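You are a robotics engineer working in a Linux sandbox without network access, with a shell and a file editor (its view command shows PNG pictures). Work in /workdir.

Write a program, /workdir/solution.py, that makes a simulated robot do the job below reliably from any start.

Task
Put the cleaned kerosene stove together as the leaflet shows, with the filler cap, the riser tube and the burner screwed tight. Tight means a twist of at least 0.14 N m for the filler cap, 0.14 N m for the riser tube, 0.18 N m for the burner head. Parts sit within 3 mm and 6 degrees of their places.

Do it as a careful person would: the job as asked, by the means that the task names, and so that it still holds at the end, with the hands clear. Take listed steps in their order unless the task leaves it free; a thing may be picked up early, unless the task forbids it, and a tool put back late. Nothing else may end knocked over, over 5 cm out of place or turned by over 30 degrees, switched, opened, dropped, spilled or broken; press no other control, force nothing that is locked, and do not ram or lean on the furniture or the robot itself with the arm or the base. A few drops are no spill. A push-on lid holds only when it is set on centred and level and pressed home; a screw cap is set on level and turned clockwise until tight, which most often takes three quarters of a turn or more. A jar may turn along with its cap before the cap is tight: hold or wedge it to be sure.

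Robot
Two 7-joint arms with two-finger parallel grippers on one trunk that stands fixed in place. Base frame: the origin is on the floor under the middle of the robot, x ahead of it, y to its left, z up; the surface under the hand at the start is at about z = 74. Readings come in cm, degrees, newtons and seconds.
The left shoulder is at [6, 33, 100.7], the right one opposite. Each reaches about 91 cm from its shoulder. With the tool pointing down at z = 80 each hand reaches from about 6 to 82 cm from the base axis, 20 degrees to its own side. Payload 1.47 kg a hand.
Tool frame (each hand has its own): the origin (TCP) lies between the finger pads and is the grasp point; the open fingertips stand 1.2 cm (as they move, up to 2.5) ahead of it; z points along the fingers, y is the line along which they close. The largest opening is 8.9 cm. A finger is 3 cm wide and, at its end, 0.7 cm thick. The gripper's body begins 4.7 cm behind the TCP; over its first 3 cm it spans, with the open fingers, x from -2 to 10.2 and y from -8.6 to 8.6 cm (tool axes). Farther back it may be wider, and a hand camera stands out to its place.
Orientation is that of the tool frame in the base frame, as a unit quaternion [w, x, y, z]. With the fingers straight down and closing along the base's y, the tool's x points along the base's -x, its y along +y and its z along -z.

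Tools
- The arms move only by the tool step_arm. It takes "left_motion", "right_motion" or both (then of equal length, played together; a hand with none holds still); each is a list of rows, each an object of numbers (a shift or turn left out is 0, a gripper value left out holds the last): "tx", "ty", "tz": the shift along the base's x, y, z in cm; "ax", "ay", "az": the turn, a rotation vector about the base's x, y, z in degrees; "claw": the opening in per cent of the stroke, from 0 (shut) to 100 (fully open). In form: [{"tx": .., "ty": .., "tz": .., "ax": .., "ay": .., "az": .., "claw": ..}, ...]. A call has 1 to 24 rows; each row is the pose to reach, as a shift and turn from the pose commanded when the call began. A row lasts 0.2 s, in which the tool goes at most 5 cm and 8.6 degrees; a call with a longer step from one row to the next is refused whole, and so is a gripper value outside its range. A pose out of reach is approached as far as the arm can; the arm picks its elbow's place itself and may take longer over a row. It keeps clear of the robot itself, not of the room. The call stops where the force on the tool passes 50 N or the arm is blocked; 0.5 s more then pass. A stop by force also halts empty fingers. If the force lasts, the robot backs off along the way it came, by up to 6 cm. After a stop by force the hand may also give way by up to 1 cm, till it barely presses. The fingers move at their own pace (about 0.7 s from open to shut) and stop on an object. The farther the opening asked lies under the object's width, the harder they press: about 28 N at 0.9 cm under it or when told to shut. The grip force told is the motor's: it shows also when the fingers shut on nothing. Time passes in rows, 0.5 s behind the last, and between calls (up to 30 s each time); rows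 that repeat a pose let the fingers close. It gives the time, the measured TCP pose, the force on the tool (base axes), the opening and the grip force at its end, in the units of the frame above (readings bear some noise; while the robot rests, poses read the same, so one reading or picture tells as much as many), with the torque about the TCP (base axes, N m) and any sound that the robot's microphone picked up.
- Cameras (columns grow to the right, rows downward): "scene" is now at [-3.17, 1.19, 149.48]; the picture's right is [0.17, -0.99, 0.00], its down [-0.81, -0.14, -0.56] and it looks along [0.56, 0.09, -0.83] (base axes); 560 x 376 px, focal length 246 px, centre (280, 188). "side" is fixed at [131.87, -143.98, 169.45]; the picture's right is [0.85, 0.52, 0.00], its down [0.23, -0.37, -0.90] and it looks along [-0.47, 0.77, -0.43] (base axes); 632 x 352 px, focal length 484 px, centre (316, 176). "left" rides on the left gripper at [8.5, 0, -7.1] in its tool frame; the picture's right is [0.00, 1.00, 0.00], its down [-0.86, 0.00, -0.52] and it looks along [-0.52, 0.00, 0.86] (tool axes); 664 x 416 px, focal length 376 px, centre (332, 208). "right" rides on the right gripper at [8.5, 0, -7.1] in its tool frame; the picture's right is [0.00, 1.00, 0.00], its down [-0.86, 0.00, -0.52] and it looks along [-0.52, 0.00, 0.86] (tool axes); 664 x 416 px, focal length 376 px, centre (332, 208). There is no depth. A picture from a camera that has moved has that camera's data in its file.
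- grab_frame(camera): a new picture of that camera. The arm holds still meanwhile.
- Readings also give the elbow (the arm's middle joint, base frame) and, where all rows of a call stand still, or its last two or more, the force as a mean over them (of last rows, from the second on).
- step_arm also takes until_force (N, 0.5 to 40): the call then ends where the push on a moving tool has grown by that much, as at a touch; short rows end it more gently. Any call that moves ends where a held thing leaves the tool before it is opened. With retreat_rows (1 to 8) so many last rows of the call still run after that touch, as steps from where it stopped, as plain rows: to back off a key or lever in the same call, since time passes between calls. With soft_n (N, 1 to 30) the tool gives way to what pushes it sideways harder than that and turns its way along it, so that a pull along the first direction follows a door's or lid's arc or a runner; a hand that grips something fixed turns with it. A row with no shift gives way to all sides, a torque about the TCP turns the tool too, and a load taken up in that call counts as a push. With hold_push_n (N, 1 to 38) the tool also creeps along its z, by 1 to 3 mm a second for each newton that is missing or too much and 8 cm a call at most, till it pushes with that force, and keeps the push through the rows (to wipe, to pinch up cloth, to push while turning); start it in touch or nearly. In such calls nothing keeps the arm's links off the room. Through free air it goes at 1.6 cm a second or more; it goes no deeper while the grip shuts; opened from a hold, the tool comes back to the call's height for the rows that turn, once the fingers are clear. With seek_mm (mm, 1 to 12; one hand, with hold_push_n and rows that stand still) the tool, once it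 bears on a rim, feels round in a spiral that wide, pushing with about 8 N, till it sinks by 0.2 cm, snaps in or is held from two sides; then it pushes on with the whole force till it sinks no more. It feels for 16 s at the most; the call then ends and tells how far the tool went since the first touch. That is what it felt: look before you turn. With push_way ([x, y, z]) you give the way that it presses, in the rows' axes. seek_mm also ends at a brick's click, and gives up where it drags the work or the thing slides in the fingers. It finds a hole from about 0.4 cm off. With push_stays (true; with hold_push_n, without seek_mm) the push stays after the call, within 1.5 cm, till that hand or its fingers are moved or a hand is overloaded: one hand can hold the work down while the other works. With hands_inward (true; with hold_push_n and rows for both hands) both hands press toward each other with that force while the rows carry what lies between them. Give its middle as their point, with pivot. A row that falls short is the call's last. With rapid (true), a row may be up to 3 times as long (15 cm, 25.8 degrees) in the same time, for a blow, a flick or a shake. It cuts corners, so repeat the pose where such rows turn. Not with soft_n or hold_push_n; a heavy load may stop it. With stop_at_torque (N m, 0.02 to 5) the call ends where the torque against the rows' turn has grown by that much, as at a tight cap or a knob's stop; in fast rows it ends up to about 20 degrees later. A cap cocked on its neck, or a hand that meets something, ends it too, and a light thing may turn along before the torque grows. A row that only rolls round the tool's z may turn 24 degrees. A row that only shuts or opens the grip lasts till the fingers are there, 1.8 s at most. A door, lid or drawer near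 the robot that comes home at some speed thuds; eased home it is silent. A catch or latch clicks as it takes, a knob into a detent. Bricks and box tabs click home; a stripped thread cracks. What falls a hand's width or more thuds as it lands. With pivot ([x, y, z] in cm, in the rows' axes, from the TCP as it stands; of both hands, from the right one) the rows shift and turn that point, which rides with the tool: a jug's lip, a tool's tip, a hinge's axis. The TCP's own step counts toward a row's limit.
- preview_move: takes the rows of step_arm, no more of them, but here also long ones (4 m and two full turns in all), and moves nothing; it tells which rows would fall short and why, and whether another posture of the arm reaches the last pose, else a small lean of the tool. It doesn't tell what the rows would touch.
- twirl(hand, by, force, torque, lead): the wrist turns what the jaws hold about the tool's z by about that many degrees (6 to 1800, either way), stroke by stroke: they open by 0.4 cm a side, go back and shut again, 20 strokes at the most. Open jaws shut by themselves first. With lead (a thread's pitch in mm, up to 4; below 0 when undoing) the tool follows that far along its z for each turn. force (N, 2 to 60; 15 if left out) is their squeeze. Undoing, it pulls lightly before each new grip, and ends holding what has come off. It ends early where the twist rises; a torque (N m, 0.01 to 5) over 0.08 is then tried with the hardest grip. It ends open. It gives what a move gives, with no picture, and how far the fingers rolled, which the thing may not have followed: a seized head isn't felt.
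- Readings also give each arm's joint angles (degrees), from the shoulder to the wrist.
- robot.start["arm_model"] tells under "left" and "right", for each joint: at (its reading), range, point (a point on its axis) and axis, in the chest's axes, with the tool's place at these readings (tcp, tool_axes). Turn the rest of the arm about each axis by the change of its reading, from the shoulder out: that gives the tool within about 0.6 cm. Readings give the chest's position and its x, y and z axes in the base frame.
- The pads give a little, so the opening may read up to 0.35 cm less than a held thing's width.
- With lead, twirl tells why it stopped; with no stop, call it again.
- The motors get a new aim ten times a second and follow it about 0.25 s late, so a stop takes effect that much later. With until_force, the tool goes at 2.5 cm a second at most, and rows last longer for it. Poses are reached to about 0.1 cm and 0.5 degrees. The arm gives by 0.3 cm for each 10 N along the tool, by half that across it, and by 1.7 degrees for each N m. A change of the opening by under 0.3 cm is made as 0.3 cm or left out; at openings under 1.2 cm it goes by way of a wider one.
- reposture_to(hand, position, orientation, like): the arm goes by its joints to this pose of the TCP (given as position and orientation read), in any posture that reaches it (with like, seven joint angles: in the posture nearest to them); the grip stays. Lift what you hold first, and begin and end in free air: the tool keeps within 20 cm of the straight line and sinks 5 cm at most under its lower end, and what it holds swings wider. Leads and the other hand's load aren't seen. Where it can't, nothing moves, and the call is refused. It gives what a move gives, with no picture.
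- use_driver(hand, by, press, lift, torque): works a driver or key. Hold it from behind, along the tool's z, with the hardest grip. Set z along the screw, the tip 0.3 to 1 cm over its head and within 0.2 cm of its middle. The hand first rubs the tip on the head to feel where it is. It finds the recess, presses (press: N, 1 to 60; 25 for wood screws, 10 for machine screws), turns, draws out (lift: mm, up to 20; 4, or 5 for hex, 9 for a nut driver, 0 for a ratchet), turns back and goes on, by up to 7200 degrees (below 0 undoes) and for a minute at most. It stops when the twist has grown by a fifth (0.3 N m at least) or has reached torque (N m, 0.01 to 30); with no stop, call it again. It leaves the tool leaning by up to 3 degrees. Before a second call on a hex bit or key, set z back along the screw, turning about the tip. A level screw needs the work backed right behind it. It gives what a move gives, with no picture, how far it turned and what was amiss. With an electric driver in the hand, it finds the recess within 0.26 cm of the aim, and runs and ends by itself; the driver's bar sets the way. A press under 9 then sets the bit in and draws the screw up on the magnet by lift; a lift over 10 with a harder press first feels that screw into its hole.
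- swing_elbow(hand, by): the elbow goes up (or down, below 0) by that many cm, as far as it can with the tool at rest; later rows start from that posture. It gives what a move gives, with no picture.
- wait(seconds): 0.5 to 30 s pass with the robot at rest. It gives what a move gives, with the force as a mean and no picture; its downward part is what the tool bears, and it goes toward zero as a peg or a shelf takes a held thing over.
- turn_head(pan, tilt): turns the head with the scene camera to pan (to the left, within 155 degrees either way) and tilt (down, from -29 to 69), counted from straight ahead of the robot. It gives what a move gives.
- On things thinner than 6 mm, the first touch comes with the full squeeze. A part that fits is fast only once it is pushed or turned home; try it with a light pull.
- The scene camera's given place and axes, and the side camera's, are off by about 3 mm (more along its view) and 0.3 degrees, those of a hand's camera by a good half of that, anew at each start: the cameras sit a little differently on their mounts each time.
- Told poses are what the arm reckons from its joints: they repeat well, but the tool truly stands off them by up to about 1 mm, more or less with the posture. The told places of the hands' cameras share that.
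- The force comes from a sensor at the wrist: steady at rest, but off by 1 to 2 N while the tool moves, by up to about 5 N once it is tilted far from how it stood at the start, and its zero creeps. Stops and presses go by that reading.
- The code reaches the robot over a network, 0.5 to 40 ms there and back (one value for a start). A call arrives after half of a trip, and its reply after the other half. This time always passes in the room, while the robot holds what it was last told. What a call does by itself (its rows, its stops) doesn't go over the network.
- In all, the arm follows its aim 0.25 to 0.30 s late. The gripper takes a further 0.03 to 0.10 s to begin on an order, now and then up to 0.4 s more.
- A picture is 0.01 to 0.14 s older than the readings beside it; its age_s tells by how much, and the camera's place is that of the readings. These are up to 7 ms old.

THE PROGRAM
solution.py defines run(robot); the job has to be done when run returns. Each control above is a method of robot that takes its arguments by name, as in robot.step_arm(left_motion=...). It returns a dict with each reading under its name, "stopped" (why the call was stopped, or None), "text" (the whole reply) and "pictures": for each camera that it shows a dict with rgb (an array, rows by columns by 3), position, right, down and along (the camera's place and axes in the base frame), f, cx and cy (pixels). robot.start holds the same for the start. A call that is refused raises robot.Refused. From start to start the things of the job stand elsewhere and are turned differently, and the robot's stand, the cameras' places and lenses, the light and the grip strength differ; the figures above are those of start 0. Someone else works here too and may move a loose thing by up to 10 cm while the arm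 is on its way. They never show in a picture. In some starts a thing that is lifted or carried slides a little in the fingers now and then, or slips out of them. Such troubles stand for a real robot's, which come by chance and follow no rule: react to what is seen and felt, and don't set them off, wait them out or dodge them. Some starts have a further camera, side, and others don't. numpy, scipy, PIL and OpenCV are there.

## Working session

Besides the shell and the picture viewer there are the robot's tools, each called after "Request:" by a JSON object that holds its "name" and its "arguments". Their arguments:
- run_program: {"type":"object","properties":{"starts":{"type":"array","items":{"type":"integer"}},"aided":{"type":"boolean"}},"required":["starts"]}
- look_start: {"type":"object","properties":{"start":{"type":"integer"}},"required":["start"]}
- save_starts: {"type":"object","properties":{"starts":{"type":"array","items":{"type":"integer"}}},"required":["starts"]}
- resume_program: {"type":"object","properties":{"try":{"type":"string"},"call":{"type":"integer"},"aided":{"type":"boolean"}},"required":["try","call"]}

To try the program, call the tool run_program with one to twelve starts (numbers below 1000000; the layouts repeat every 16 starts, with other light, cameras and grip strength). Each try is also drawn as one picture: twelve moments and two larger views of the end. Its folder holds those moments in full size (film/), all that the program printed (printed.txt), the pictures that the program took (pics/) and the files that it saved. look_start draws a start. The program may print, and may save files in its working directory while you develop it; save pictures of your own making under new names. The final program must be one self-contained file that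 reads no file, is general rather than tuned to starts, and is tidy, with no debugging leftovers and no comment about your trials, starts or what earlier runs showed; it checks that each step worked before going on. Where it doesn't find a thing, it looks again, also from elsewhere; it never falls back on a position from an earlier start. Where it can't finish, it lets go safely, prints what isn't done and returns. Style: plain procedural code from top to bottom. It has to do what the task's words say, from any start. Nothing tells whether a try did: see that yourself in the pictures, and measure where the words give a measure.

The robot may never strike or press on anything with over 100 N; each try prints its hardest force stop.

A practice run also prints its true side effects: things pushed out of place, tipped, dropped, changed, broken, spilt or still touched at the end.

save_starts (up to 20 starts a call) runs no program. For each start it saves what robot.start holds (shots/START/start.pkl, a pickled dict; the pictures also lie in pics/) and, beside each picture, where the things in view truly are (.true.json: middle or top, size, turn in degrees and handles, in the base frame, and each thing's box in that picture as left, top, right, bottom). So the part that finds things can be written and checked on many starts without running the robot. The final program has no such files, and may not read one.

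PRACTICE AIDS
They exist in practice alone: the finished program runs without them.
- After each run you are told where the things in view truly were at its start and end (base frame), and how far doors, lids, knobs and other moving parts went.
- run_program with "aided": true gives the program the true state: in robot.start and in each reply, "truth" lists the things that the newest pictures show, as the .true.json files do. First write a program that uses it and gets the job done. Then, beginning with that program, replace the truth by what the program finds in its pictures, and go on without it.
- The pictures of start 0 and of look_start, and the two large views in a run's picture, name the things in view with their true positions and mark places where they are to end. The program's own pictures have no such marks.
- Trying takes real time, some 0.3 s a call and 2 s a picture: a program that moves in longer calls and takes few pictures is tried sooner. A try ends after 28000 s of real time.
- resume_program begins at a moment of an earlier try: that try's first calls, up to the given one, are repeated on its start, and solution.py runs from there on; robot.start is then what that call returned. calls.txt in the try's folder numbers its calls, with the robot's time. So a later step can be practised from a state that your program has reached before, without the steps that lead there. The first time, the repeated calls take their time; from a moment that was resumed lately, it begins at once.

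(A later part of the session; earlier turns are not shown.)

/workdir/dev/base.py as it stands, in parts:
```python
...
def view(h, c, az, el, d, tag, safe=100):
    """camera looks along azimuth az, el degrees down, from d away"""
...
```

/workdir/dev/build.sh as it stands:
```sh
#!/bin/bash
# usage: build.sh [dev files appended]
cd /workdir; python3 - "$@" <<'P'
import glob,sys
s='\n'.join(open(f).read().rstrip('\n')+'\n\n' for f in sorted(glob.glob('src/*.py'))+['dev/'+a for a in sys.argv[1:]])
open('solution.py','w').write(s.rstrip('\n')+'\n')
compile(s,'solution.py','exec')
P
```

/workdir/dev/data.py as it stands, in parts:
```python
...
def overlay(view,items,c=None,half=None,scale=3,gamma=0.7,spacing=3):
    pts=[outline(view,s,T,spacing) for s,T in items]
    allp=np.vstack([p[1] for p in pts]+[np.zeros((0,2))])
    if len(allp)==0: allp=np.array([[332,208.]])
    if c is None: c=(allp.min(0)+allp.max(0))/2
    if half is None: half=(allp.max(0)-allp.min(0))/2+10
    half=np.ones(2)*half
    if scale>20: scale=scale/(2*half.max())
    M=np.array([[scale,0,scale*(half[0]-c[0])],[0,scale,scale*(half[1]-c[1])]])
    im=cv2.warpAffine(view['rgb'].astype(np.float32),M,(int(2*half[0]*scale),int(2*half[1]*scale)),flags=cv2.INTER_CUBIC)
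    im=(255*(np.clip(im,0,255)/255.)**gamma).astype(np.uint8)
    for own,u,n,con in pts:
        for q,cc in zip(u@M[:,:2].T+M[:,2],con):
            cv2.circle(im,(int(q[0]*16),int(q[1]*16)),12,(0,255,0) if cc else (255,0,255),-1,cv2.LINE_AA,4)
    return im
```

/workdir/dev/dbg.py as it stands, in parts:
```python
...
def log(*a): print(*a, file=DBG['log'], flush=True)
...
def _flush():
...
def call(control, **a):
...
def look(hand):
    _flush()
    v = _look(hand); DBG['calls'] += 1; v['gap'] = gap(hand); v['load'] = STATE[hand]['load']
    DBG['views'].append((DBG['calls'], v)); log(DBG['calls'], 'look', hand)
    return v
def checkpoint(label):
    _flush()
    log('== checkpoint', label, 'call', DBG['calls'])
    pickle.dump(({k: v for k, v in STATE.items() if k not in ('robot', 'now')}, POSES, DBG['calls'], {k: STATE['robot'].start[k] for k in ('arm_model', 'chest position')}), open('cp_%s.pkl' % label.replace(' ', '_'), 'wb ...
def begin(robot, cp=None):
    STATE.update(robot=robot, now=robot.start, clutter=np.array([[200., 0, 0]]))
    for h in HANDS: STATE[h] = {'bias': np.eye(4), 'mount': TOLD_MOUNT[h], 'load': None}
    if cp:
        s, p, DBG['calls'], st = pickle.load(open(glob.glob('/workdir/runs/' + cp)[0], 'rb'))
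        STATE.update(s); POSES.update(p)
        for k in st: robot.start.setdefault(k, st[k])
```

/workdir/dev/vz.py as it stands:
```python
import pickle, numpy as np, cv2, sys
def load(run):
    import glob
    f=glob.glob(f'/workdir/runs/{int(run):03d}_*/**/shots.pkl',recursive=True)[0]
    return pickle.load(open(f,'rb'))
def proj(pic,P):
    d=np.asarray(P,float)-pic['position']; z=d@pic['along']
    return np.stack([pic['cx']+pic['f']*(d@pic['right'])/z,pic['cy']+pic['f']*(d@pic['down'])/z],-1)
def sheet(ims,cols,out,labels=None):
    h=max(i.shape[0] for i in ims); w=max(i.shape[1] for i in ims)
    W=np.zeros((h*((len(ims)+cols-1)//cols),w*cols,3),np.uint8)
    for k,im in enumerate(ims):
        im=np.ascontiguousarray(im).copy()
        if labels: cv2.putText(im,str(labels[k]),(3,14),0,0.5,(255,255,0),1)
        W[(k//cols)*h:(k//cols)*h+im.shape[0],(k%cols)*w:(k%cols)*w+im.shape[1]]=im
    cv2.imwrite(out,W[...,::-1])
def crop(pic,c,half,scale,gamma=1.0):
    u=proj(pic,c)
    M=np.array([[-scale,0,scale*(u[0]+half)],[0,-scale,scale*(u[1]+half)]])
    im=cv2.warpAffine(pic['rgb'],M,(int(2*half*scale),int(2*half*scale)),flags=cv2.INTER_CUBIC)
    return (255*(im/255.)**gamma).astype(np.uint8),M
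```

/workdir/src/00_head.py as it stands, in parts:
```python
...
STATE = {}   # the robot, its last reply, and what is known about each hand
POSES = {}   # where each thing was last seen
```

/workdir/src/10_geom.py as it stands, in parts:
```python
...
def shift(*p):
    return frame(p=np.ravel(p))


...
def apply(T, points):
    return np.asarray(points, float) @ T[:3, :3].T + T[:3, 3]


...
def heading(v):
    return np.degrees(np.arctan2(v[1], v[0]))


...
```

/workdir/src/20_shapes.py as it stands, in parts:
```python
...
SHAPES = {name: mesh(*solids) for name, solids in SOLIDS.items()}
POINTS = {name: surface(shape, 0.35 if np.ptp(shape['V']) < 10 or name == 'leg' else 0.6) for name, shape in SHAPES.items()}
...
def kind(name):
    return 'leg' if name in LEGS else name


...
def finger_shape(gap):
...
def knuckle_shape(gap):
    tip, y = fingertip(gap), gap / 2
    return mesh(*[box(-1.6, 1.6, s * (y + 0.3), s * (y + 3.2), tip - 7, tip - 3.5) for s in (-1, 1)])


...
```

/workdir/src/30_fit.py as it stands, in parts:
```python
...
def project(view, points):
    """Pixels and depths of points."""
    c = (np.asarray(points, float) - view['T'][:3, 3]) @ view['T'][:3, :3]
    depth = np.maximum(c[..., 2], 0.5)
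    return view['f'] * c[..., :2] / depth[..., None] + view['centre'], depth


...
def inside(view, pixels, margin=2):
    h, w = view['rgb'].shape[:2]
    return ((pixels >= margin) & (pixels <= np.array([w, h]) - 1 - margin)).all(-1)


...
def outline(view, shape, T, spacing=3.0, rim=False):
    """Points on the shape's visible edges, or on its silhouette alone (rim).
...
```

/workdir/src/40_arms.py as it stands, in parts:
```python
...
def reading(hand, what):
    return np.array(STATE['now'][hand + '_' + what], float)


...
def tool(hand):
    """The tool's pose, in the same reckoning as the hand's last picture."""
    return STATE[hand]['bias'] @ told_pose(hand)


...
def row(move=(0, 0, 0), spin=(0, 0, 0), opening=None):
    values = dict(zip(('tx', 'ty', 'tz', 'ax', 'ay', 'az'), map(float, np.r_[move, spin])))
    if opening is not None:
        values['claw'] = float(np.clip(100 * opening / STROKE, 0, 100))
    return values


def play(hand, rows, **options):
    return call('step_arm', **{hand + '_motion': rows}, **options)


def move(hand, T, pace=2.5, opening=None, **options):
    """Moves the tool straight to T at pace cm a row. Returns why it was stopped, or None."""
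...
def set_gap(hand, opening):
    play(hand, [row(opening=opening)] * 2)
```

```bash
cd /workdir && cat > dev/show.py <<'E'
exec(open('/workdir/dev/data.py').read())
run=glob.glob('/workdir/runs/'+sys.argv[1]+'*')[0]; ims=[];lab=[]
for a in sys.argv[2:]:
    k,*rest=a.split(':'); v,poses,load=pickle.load(open(f'{run}/v{int(k):03d}.pkl','rb'))
    v['rgb']=v['rgb'].astype(np.float32); fing=[(finger_shape(v['gap']),v['tool']),(knuckle_shape(v['gap']),v['tool'])]
    items=[(SHAPES[kind(n)],T) for n,T in poses.items() if inside(v,project(v,apply(T,POINTS[kind(n)]))[0]).any()]
    v['hiders']=fing+[(s,T) for s,T in items if len(s['V'])>100]
    if rest and rest[0]=='raw': items=[]; rest=rest[1:]
    if rest:
        c=np.array(eval(rest[0]),float); ims.append(overlay(v,items,c=c[:2],half=(c[2],c[2]*.75),scale=520/2/c[2],spacing=4))
    else: ims.append(overlay(v,items,c=np.array([332,208.]),half=(277,208),scale=520/2/277,spacing=5))
    lab.append(k)
sheet(ims,3,'/workdir/tmp/a.png',lab)
E
sed -n '/checkpoint surveyed/,$p' runs/011_start2/log.txt | cut -c1-420; ls runs/011_start2/*.pkl | xargs -n1 basename | tr '\n' ' '
```

```text
== checkpoint surveyed call 35
36 repo r  p[ 40.88 -29.15  85.37] f[-0.1 -0.3  0. ] m[ 0.04 -0.03 -0.01] g8.89/0 
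37 look right
  seen filler cap 0.81 [ 40.91 -29.03  75.57] tilt 0.1
38 repo r  p[ 40.92 -29.04  85.37] f[-0.2 -0.3 -0.1] m[ 0.02 -0.03  0.  ] g8.89/0 
39 step r  p[ 40.92 -29.04  85.37] f[-0.2 -0.2 -0.1] m[ 0.01 -0.02  0.  ] g6.28/0 
40 step r  p[ 40.83 -29.06  82.62] f[-0.1 -0.1  0. ] m[ 0.01 -0.02 -0.01] g6.28/0 
41 look right
  seen filler cap 0.67 [ 40.91 -29.03  75.55] tilt 0.1
42 step r  p[ 40.96 -29.11  81.72] f[-0.1  0.   0. ] m[-0.01 -0.02  0.  ] g4.80/0 
43 step r  p[ 40.94 -29.01  81.72] f[-0.1  0.   0. ] m[ 0.   -0.02 -0.01] g4.80/0 
44 step r  p[ 40.93 -29.1   81.61] f[-0.2 -0.1  0.2] m[ 0.02 -0.03 -0.01] g4.80/0 
45 step r {'until_force': 4} p[ 40.95 -29.01  77.73] f[ 0.  -0.1  0.2] m[ 0.02 -0.01  0.  ] g4.80/0 
46 step r  p[ 40.96 -29.02  77.73] f[-0.1 -0.4  0.2] m[ 0.02 -0.01  0.01] g2.92/26 
47 step r  p[ 40.91 -29.06  82.77] f[-0.3  0.  -0.8] m[-0.01 -0.05 -0.01] g2.92/26 
== checkpoint took call 47
48 repo r  p[49.34  3.81 88.35] f[-0.2 -0.1 -0.8] m[ 0.   -0.02 -0.01] g2.92/26 
49 look right
50 repo r  p[49.29  3.92 88.31] f[-0.2  0.1 -0.8] m[-0.02 -0.04  0.  ] g2.85/24 
51 look right
  seen tank 0.41 [47.41  9.55 79.34] tilt 0.2
local 0.3845297212572764 [0.03 0.09 0.08] [49.28  3.88 81.35]
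52 step r  p[49.38  3.96 85.82] f[ 0.  -0.2 -0.8] m[0.02 0.   0.  ] g2.85/24 
53 step r  p[49.36  3.95 85.8 ] f[-0.1 -0.1 -0.7] m[ 0.02 -0.01  0.  ] g2.85/24 
54 step r  p[49.4   3.96 85.8 ] f[-0.1  0.  -0.8] m[-0.01 -0.01  0.  ] g2.85/24 
55 step r {'until_force': 4} p[49.38  3.97 84.99] f[ 0.2  0.1 -0.8] m[-0.02 -0.01  0.  ] g2.85/23 stopped in row 5 (right hand): the force on the tool changed by as much as was asked; the 
height [-0.01  0.    0.59]
== checkpoint on call 55
56 twir r {'by': 720, 'force': 20, 'torque': 0.2, 'lead': 1.5} p[49.34  3.83 84.86] f[-0.1  0.1  0. ] m[-0.02  0.   -0.01] g4.25/0 
     TEXT ['fingers rolled: 720.0', 'strokes: 6']
height [-0.05 -0.14  0.46]
57 look right
58 step r  p[49.31  3.82 89.8 ] f[-0.1  0.1  0. ] m[-0.01 -0.02 -0.01] g4.95/0 
59 look right
cp_on.pkl cp_surveyed.pkl cp_took.pkl v007.pkl v011.pkl v015.pkl v019.pkl v023.pkl v027.pkl v031.pkl v035.pkl v037.pkl v041.pkl v049.pkl v051.pkl v057.pkl v059.pkl 
```

```bash
cd /workdir && python3 dev/show.py 011_ 37 41:330,260,120 49:330,290,130 51:330,290,130 57:330,330,110 59:330,270,130
cat > dev/e7.py <<'E'
def run(robot):
    begin(robot, '011_start2/cp_on.pkl'); D = STATE['D']
    for k in range(4):
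        call('twirl', hand='right', by=720, force=20, torque=0.2, lead=1.0)
        log('height', (np.linalg.inv(D) @ tool('right') @ STATE['right']['grip'])[:3, 3])
        print(STATE['now']['text'][:300].replace('\n', ' | '), STATE['now']['stopped'])
        if STATE['now']['stopped']: break
    move('right', shift(0, 0, 5) @ tool('right'), opening=5); STATE['right']['load'] = None; POSES['filler cap'] = D
    look('right'); _flush()
E
dev/build.sh dbg.py e7.py
```

```text
(no output)
```

View /workdir/tmp/a.png

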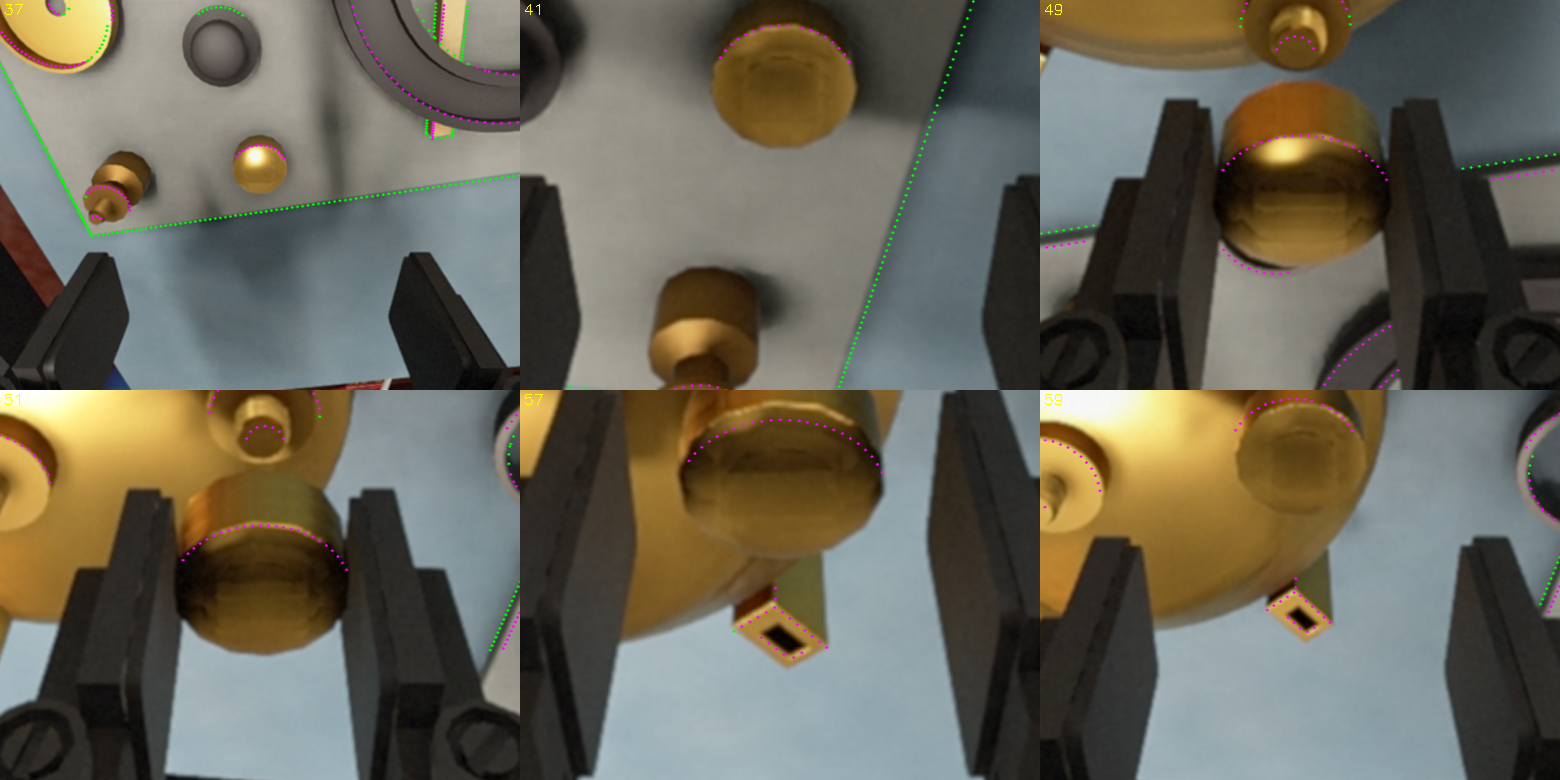

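Request:
{"name": "resume_program", "arguments": {"try": "011_start2", "call": 55}}

```text
start 2: the program ran to its end; ended at 211 s after 4 calls; force stops 0; side effects: none; picture: runs/012_start2/film.png
truly, at the start (base frame, cm): stove tank middle [47.4, 9.6, 79.4], turned -101.0 degrees; spirit cup middle [33.5, -20.0, 75.4], turned -90.0 degrees; flame ring middle [46.3, -6.6, 75.5], turned -74.0 degrees; flame cap middle [40.3, -22.9, 75.9], turned 136.0 degrees; pump plunger middle [42.2, 36.2, 78.4], turned 59.0 degrees; stove leg middle [37.5, 29.7, 84.3], turned -84.0 degrees; stove leg middle [43.0, 30.3, 84.3], turned -84.0 degrees; stove leg middle [48.4, 30.8, 84.3], turned -84.0 degrees; pan ring middle [54.0, -20.0, 76.1], turned -90.0 degrees; filler cap middle [41.0, -29.0, 75.6], turned -90.0 degrees; riser tube middle [33.5, -28.5, 77.1], turned -90.0 degrees; burner head middle [37.7, -11.4, 77.2], turned 28.0 degrees; burner parts board middle [46.5, -20.0, 74.8], turned -90.0 degrees; leg rack middle [45.7, 32.6, 75.9], turned -84.0 degrees
truly, at the end (base frame, cm): stove tank middle [53.7, 7.2, 79.4], turned -171.0 degrees; spirit cup middle [33.5, -20.0, 75.4], turned -90.0 degrees; flame ring middle [46.3, -6.6, 75.5], turned -74.0 degrees; flame cap middle [40.3, -22.9, 75.9], turned 136.0 degrees; pump plunger middle [42.2, 36.2, 78.4], turned 59.0 degrees; stove leg middle [37.5, 29.7, 84.3], turned -84.0 degrees; stove leg middle [43.0, 30.3, 84.3], turned -84.0 degrees; stove leg middle [48.4, 30.8, 84.3], turned -84.0 degrees; pan ring middle [54.0, -20.0, 76.1], turned -90.0 degrees; filler cap middle [49.0, 3.5, 82.2], turned 48.0 degrees; riser tube middle [33.5, -28.5, 77.1], turned -90.0 degrees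; burner head middle [37.7, -11.4, 77.2], turned 28.0 degrees; burner parts board middle [46.5, -20.0, 74.8], turned -90.0 degrees; leg rack middle [45.7, 32.6, 75.9], turned -84.0 degrees; yellow school t-shirt middle [77.9, 22.0, 77.5], its own corners (two of the hem, then the upper outer ends) [[69.8, 22.5, 74.2], [77.4, 24.3, 74.1], [79.5, 12.2, 74.1], [71.8, 29.3, 74.3]], the middle of its top edge [87.1, 16.7, 74.2], 17% lying open; stove leaflet middle [78.0, -24.0, 87.3], turned -102.0 degrees
time_s: 153.9 | left_position: [23.94, 51.85, 112.02] | left_orientation: [-0.001, 0.708, -0.706, -0.001] | left_force: [0.1, 0.0, -0.1] | left_mean force: [0.15, 0.01, -0.01] | left_wrist_torque: [-0.01, 0.02, -0.01] | left_finger_gap: 8.89 | left_grasp_force: 0.1 | left_joint angles: [-42.6, -40.9, -2.2, 126.4, - None
time_s: 210.1 | left_position: [23.94, 51.85, 112.02] | left_orientation: [-0.001, 0.708, -0.706, -0.001] | left_force: [0.2, -0.1, -0.4] | left_mean force: [0.14, -0.12, -0.33] | left_wrist_torque: [0.02, 0.04, -0.01] | left_finger_gap: 8.89 | left_grasp_force: 0.1 | left_joint angles: [-42.5, -40.9, -2.3, 126.4,  the twist at the wrist rose to the torque asked for
```

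```bash
cd /workdir && cut -c1-300 runs/012_start2/log.txt | head -8; python3 - <<'E'
s=open('dev/show.py').read()
s=s.replace("v['hiders']=fing+[(s,T) for s,T in items if len(s['V'])>100]","v['hiders']=fing; v['mutual']=True")
open('dev/show.py','w').write(s)
s=open('dev/data.py').read()
s=s.replace("pts=[outline(view,s,T,spacing) for s,T in items]","pts=[outline({**view,'hiders':view['hiders']+[o for o in items if o[1] is not T and len(o[0]['V'])>100 and view.get('mutual')]},s,T,spacing) for s,T in items]")
open('dev/data.py','w').write(s)
E
cat > dev/e7.py <<'E'
def run(robot):
    begin(robot, '011_start2/cp_on.pkl'); D = STATE['D']; h = 'right'
    def ht(): return (np.linalg.inv(D) @ tool(h) @ STATE[h]['grip'])[:3, 3]
    for k in range(2):
        r = call('twirl', hand=h, by=1800, force=15, torque=0.06, lead=1.0)
        print(ht(), r['stopped'], r['text'].split('\n')[-3:], r['time_s'], reading(h, 'joint angles')[6])
        if r['stopped']: break
    look(h); checkpoint('down')
    set_gap(h, 1.5)
    play(h, [row()] * 8, hold_push_n=15); print(ht(), reading(h, 'force'), reading(h, 'wrist_torque'))
    for k in range(14):
        play(h, [row(spin=(0, 0, -1.5)), row(spin=(0, 0, -3)), row(spin=(0, 0, -3))], hold_push_n=15)
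        print(k, ht(), reading(h, 'force'), reading(h, 'wrist_torque'), round(heading(tool(h)[:3, 0]), 1), STATE['now']['stopped'])
        if abs(reading(h, 'wrist_torque')[2]) > 0.3: break
    set_gap(h, 5)
    move('right', shift(0, 0, 5) @ tool('right'), opening=5); STATE['right']['load'] = None; POSES['filler cap'] = D
    look('right'); _flush()
E
dev/build.sh dbg.py e7.py
```

```text
56 twir r {'by': 720, 'force': 20, 'torque': 0.2, 'lead': 1.0} p[49.31  3.68 84.86] f[-0.1  0.1 -0.1] m[-0.03 -0.02 -0.01] g4.25/0 
     TEXT ['fingers rolled: 720.0', 'strokes: 6']
height [-0.07 -0.29  0.46]
57 twir r {'by': 720, 'force': 20, 'torque': 0.2, 'lead': 1.0} p[49.27  3.64 84.48] f[-0.2 -0.2 -0.1] m[ 0.02 -0.03 -0.01] g4.25/0 the twist at the wrist rose to the torque asked for
     TEXT ['fingers rolled: 584.0', 'strokes: 7', 'stopped: the twist at the wrist rose to the torque asked for']
height [-0.08 -0.33  0.08]
58 step r  p[49.26  3.62 89.52] f[-0.2 -0.1 -0.3] m[ 0.02 -0.02 -0.01] g4.95/0 
59 look right
```

Request:
{"name": "resume_program", "arguments": {"try": "011_start2", "call": 55}}

```text
start 2: the program ran to its end; ended at 217 s after 20 calls; force stops 0; side effects: none; picture: runs/013_start2/film.png
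truly, at the start (base frame, cm): stove tank middle [47.4, 9.6, 79.4], turned -101.0 degrees; spirit cup middle [33.5, -20.0, 75.4], turned -90.0 degrees; flame ring middle [46.3, -6.6, 75.5], turned -74.0 degrees; flame cap middle [40.3, -22.9, 75.9], turned 136.0 degrees; pump plunger middle [42.2, 36.2, 78.4], turned 59.0 degrees; stove leg middle [37.5, 29.7, 84.3], turned -84.0 degrees; stove leg middle [43.0, 30.3, 84.3], turned -84.0 degrees; stove leg middle [48.4, 30.8, 84.3], turned -84.0 degrees; pan ring middle [54.0, -20.0, 76.1], turned -90.0 degrees; filler cap middle [41.0, -29.0, 75.6], turned -90.0 degrees; riser tube middle [33.5, -28.5, 77.1], turned -90.0 degrees; burner head middle [37.7, -11.4, 77.2], turned 28.0 degrees; burner parts board middle [46.5, -20.0, 74.8], turned -90.0 degrees; leg rack middle [45.7, 32.6, 75.9], turned -84.0 degrees
truly, at the end (base frame, cm): stove tank middle [47.5, 9.6, 79.4], turned -103.0 degrees; spirit cup middle [33.5, -20.0, 75.4], turned -90.0 degrees; flame ring middle [46.3, -6.6, 75.5], turned -74.0 degrees; flame cap middle [40.3, -22.9, 75.9], turned 136.0 degrees; pump plunger middle [42.2, 36.2, 78.4], turned 59.0 degrees; stove leg middle [37.5, 29.7, 84.3], turned -84.0 degrees; stove leg middle [43.0, 30.3, 84.3], turned -84.0 degrees; stove leg middle [48.4, 30.8, 84.3], turned -84.0 degrees; pan ring middle [54.0, -20.0, 76.1], turned -90.0 degrees; filler cap middle [49.2, 3.8, 82.2], turned 99.0 degrees; riser tube middle [33.5, -28.5, 77.1], turned -90.0 degrees; burner head middle [37.7, -11.4, 77.2], turned 28.0 degrees; burner parts board middle [46.5, -20.0, 74.8], turned -90.0 degrees; leg rack middle [45.7, 32.6, 75.9], turned -84.0 degrees; yellow school t-shirt middle [77.9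, 22.0, 77.5], its own corners (two of the hem, then the upper outer ends) [[69.8, 22.5, 74.2], [77.4, 24.3, 74.1], [79.5, 12.2, 74.1], [71.8, 29.3, 74.3]], the middle of its top edge [87.1, 16.7, 74.2], 17% lying open; stove leaflet middle [78.0, -24.0, 87.3], turned -102.0 degrees
[-0.3  -0.28  0.27] None ['head pan, tilt: [10.0, 56.6]', 'fingers rolled: 1060.0', 'strokes: 7'] 170.6 175.2
[-0.24 -0.4   0.16] the twist at the wrist rose to the torque asked for ['fingers rolled: 135.0', 'strokes: 3', 'stopped: the twist at the wrist rose to the torque asked for'] 196.7 112.8
[-0.07 -0.2  -0.05] [-5.1 -4.3 14.3] [-0.08  0.06 -0.08]
0 [-0.07 -0.17 -0.15] [-5.8 -3.9 14.3] [-0.08 -0.02  0.12] -83.7 None
1 [-0.07 -0.18 -0.17] [-5.6 -4.1 14.6] [-0.1  -0.03  0.14] -86.6 None
2 [-0.08 -0.18 -0.19] [-5.1 -4.2 14.3] [-0.07  0.02  0.17] -89.5 None
3 [-0.08 -0.17 -0.2 ] [-6.2 -4.5 16.4] [-0.11 -0.02  0.19] -92.5 None
4 [-0.08 -0.14 -0.29] [-4.9 -3.  13. ] [-0.05  0.    0.17] -95.3 None
5 [-0.06 -0.09 -0.45] [-3.  -1.5 13.2] [-0.02 -0.04  0.21] -98.3 None
6 [-0.07 -0.07 -0.53] [-3.1 -1.8 13.8] [-0.02 -0.06  0.2 ] -101.2 None
7 [-0.06 -0.03 -0.66] [-3.4 -2.2 14.2] [-0.06 -0.02  0.18] -104.2 None
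8 [-0.05 -0.03 -0.72] [-3.4 -1.4 14. ] [-0.05 -0.02  0.21] -107.1 None
9 [-0.04 -0.   -0.87] [-3.1 -1.6 13.6] [-0.04  0.    0.14] -110.1 None
10 [-0.01  0.03 -1.  ] [-2.8 -1.8 13.2] [-0.04  0.    0.25] -113.2 None
11 [-0.01  0.   -1.02] [-3.7 -2.8 14.8] [0.14 0.08 0.39] -116.1 None
```

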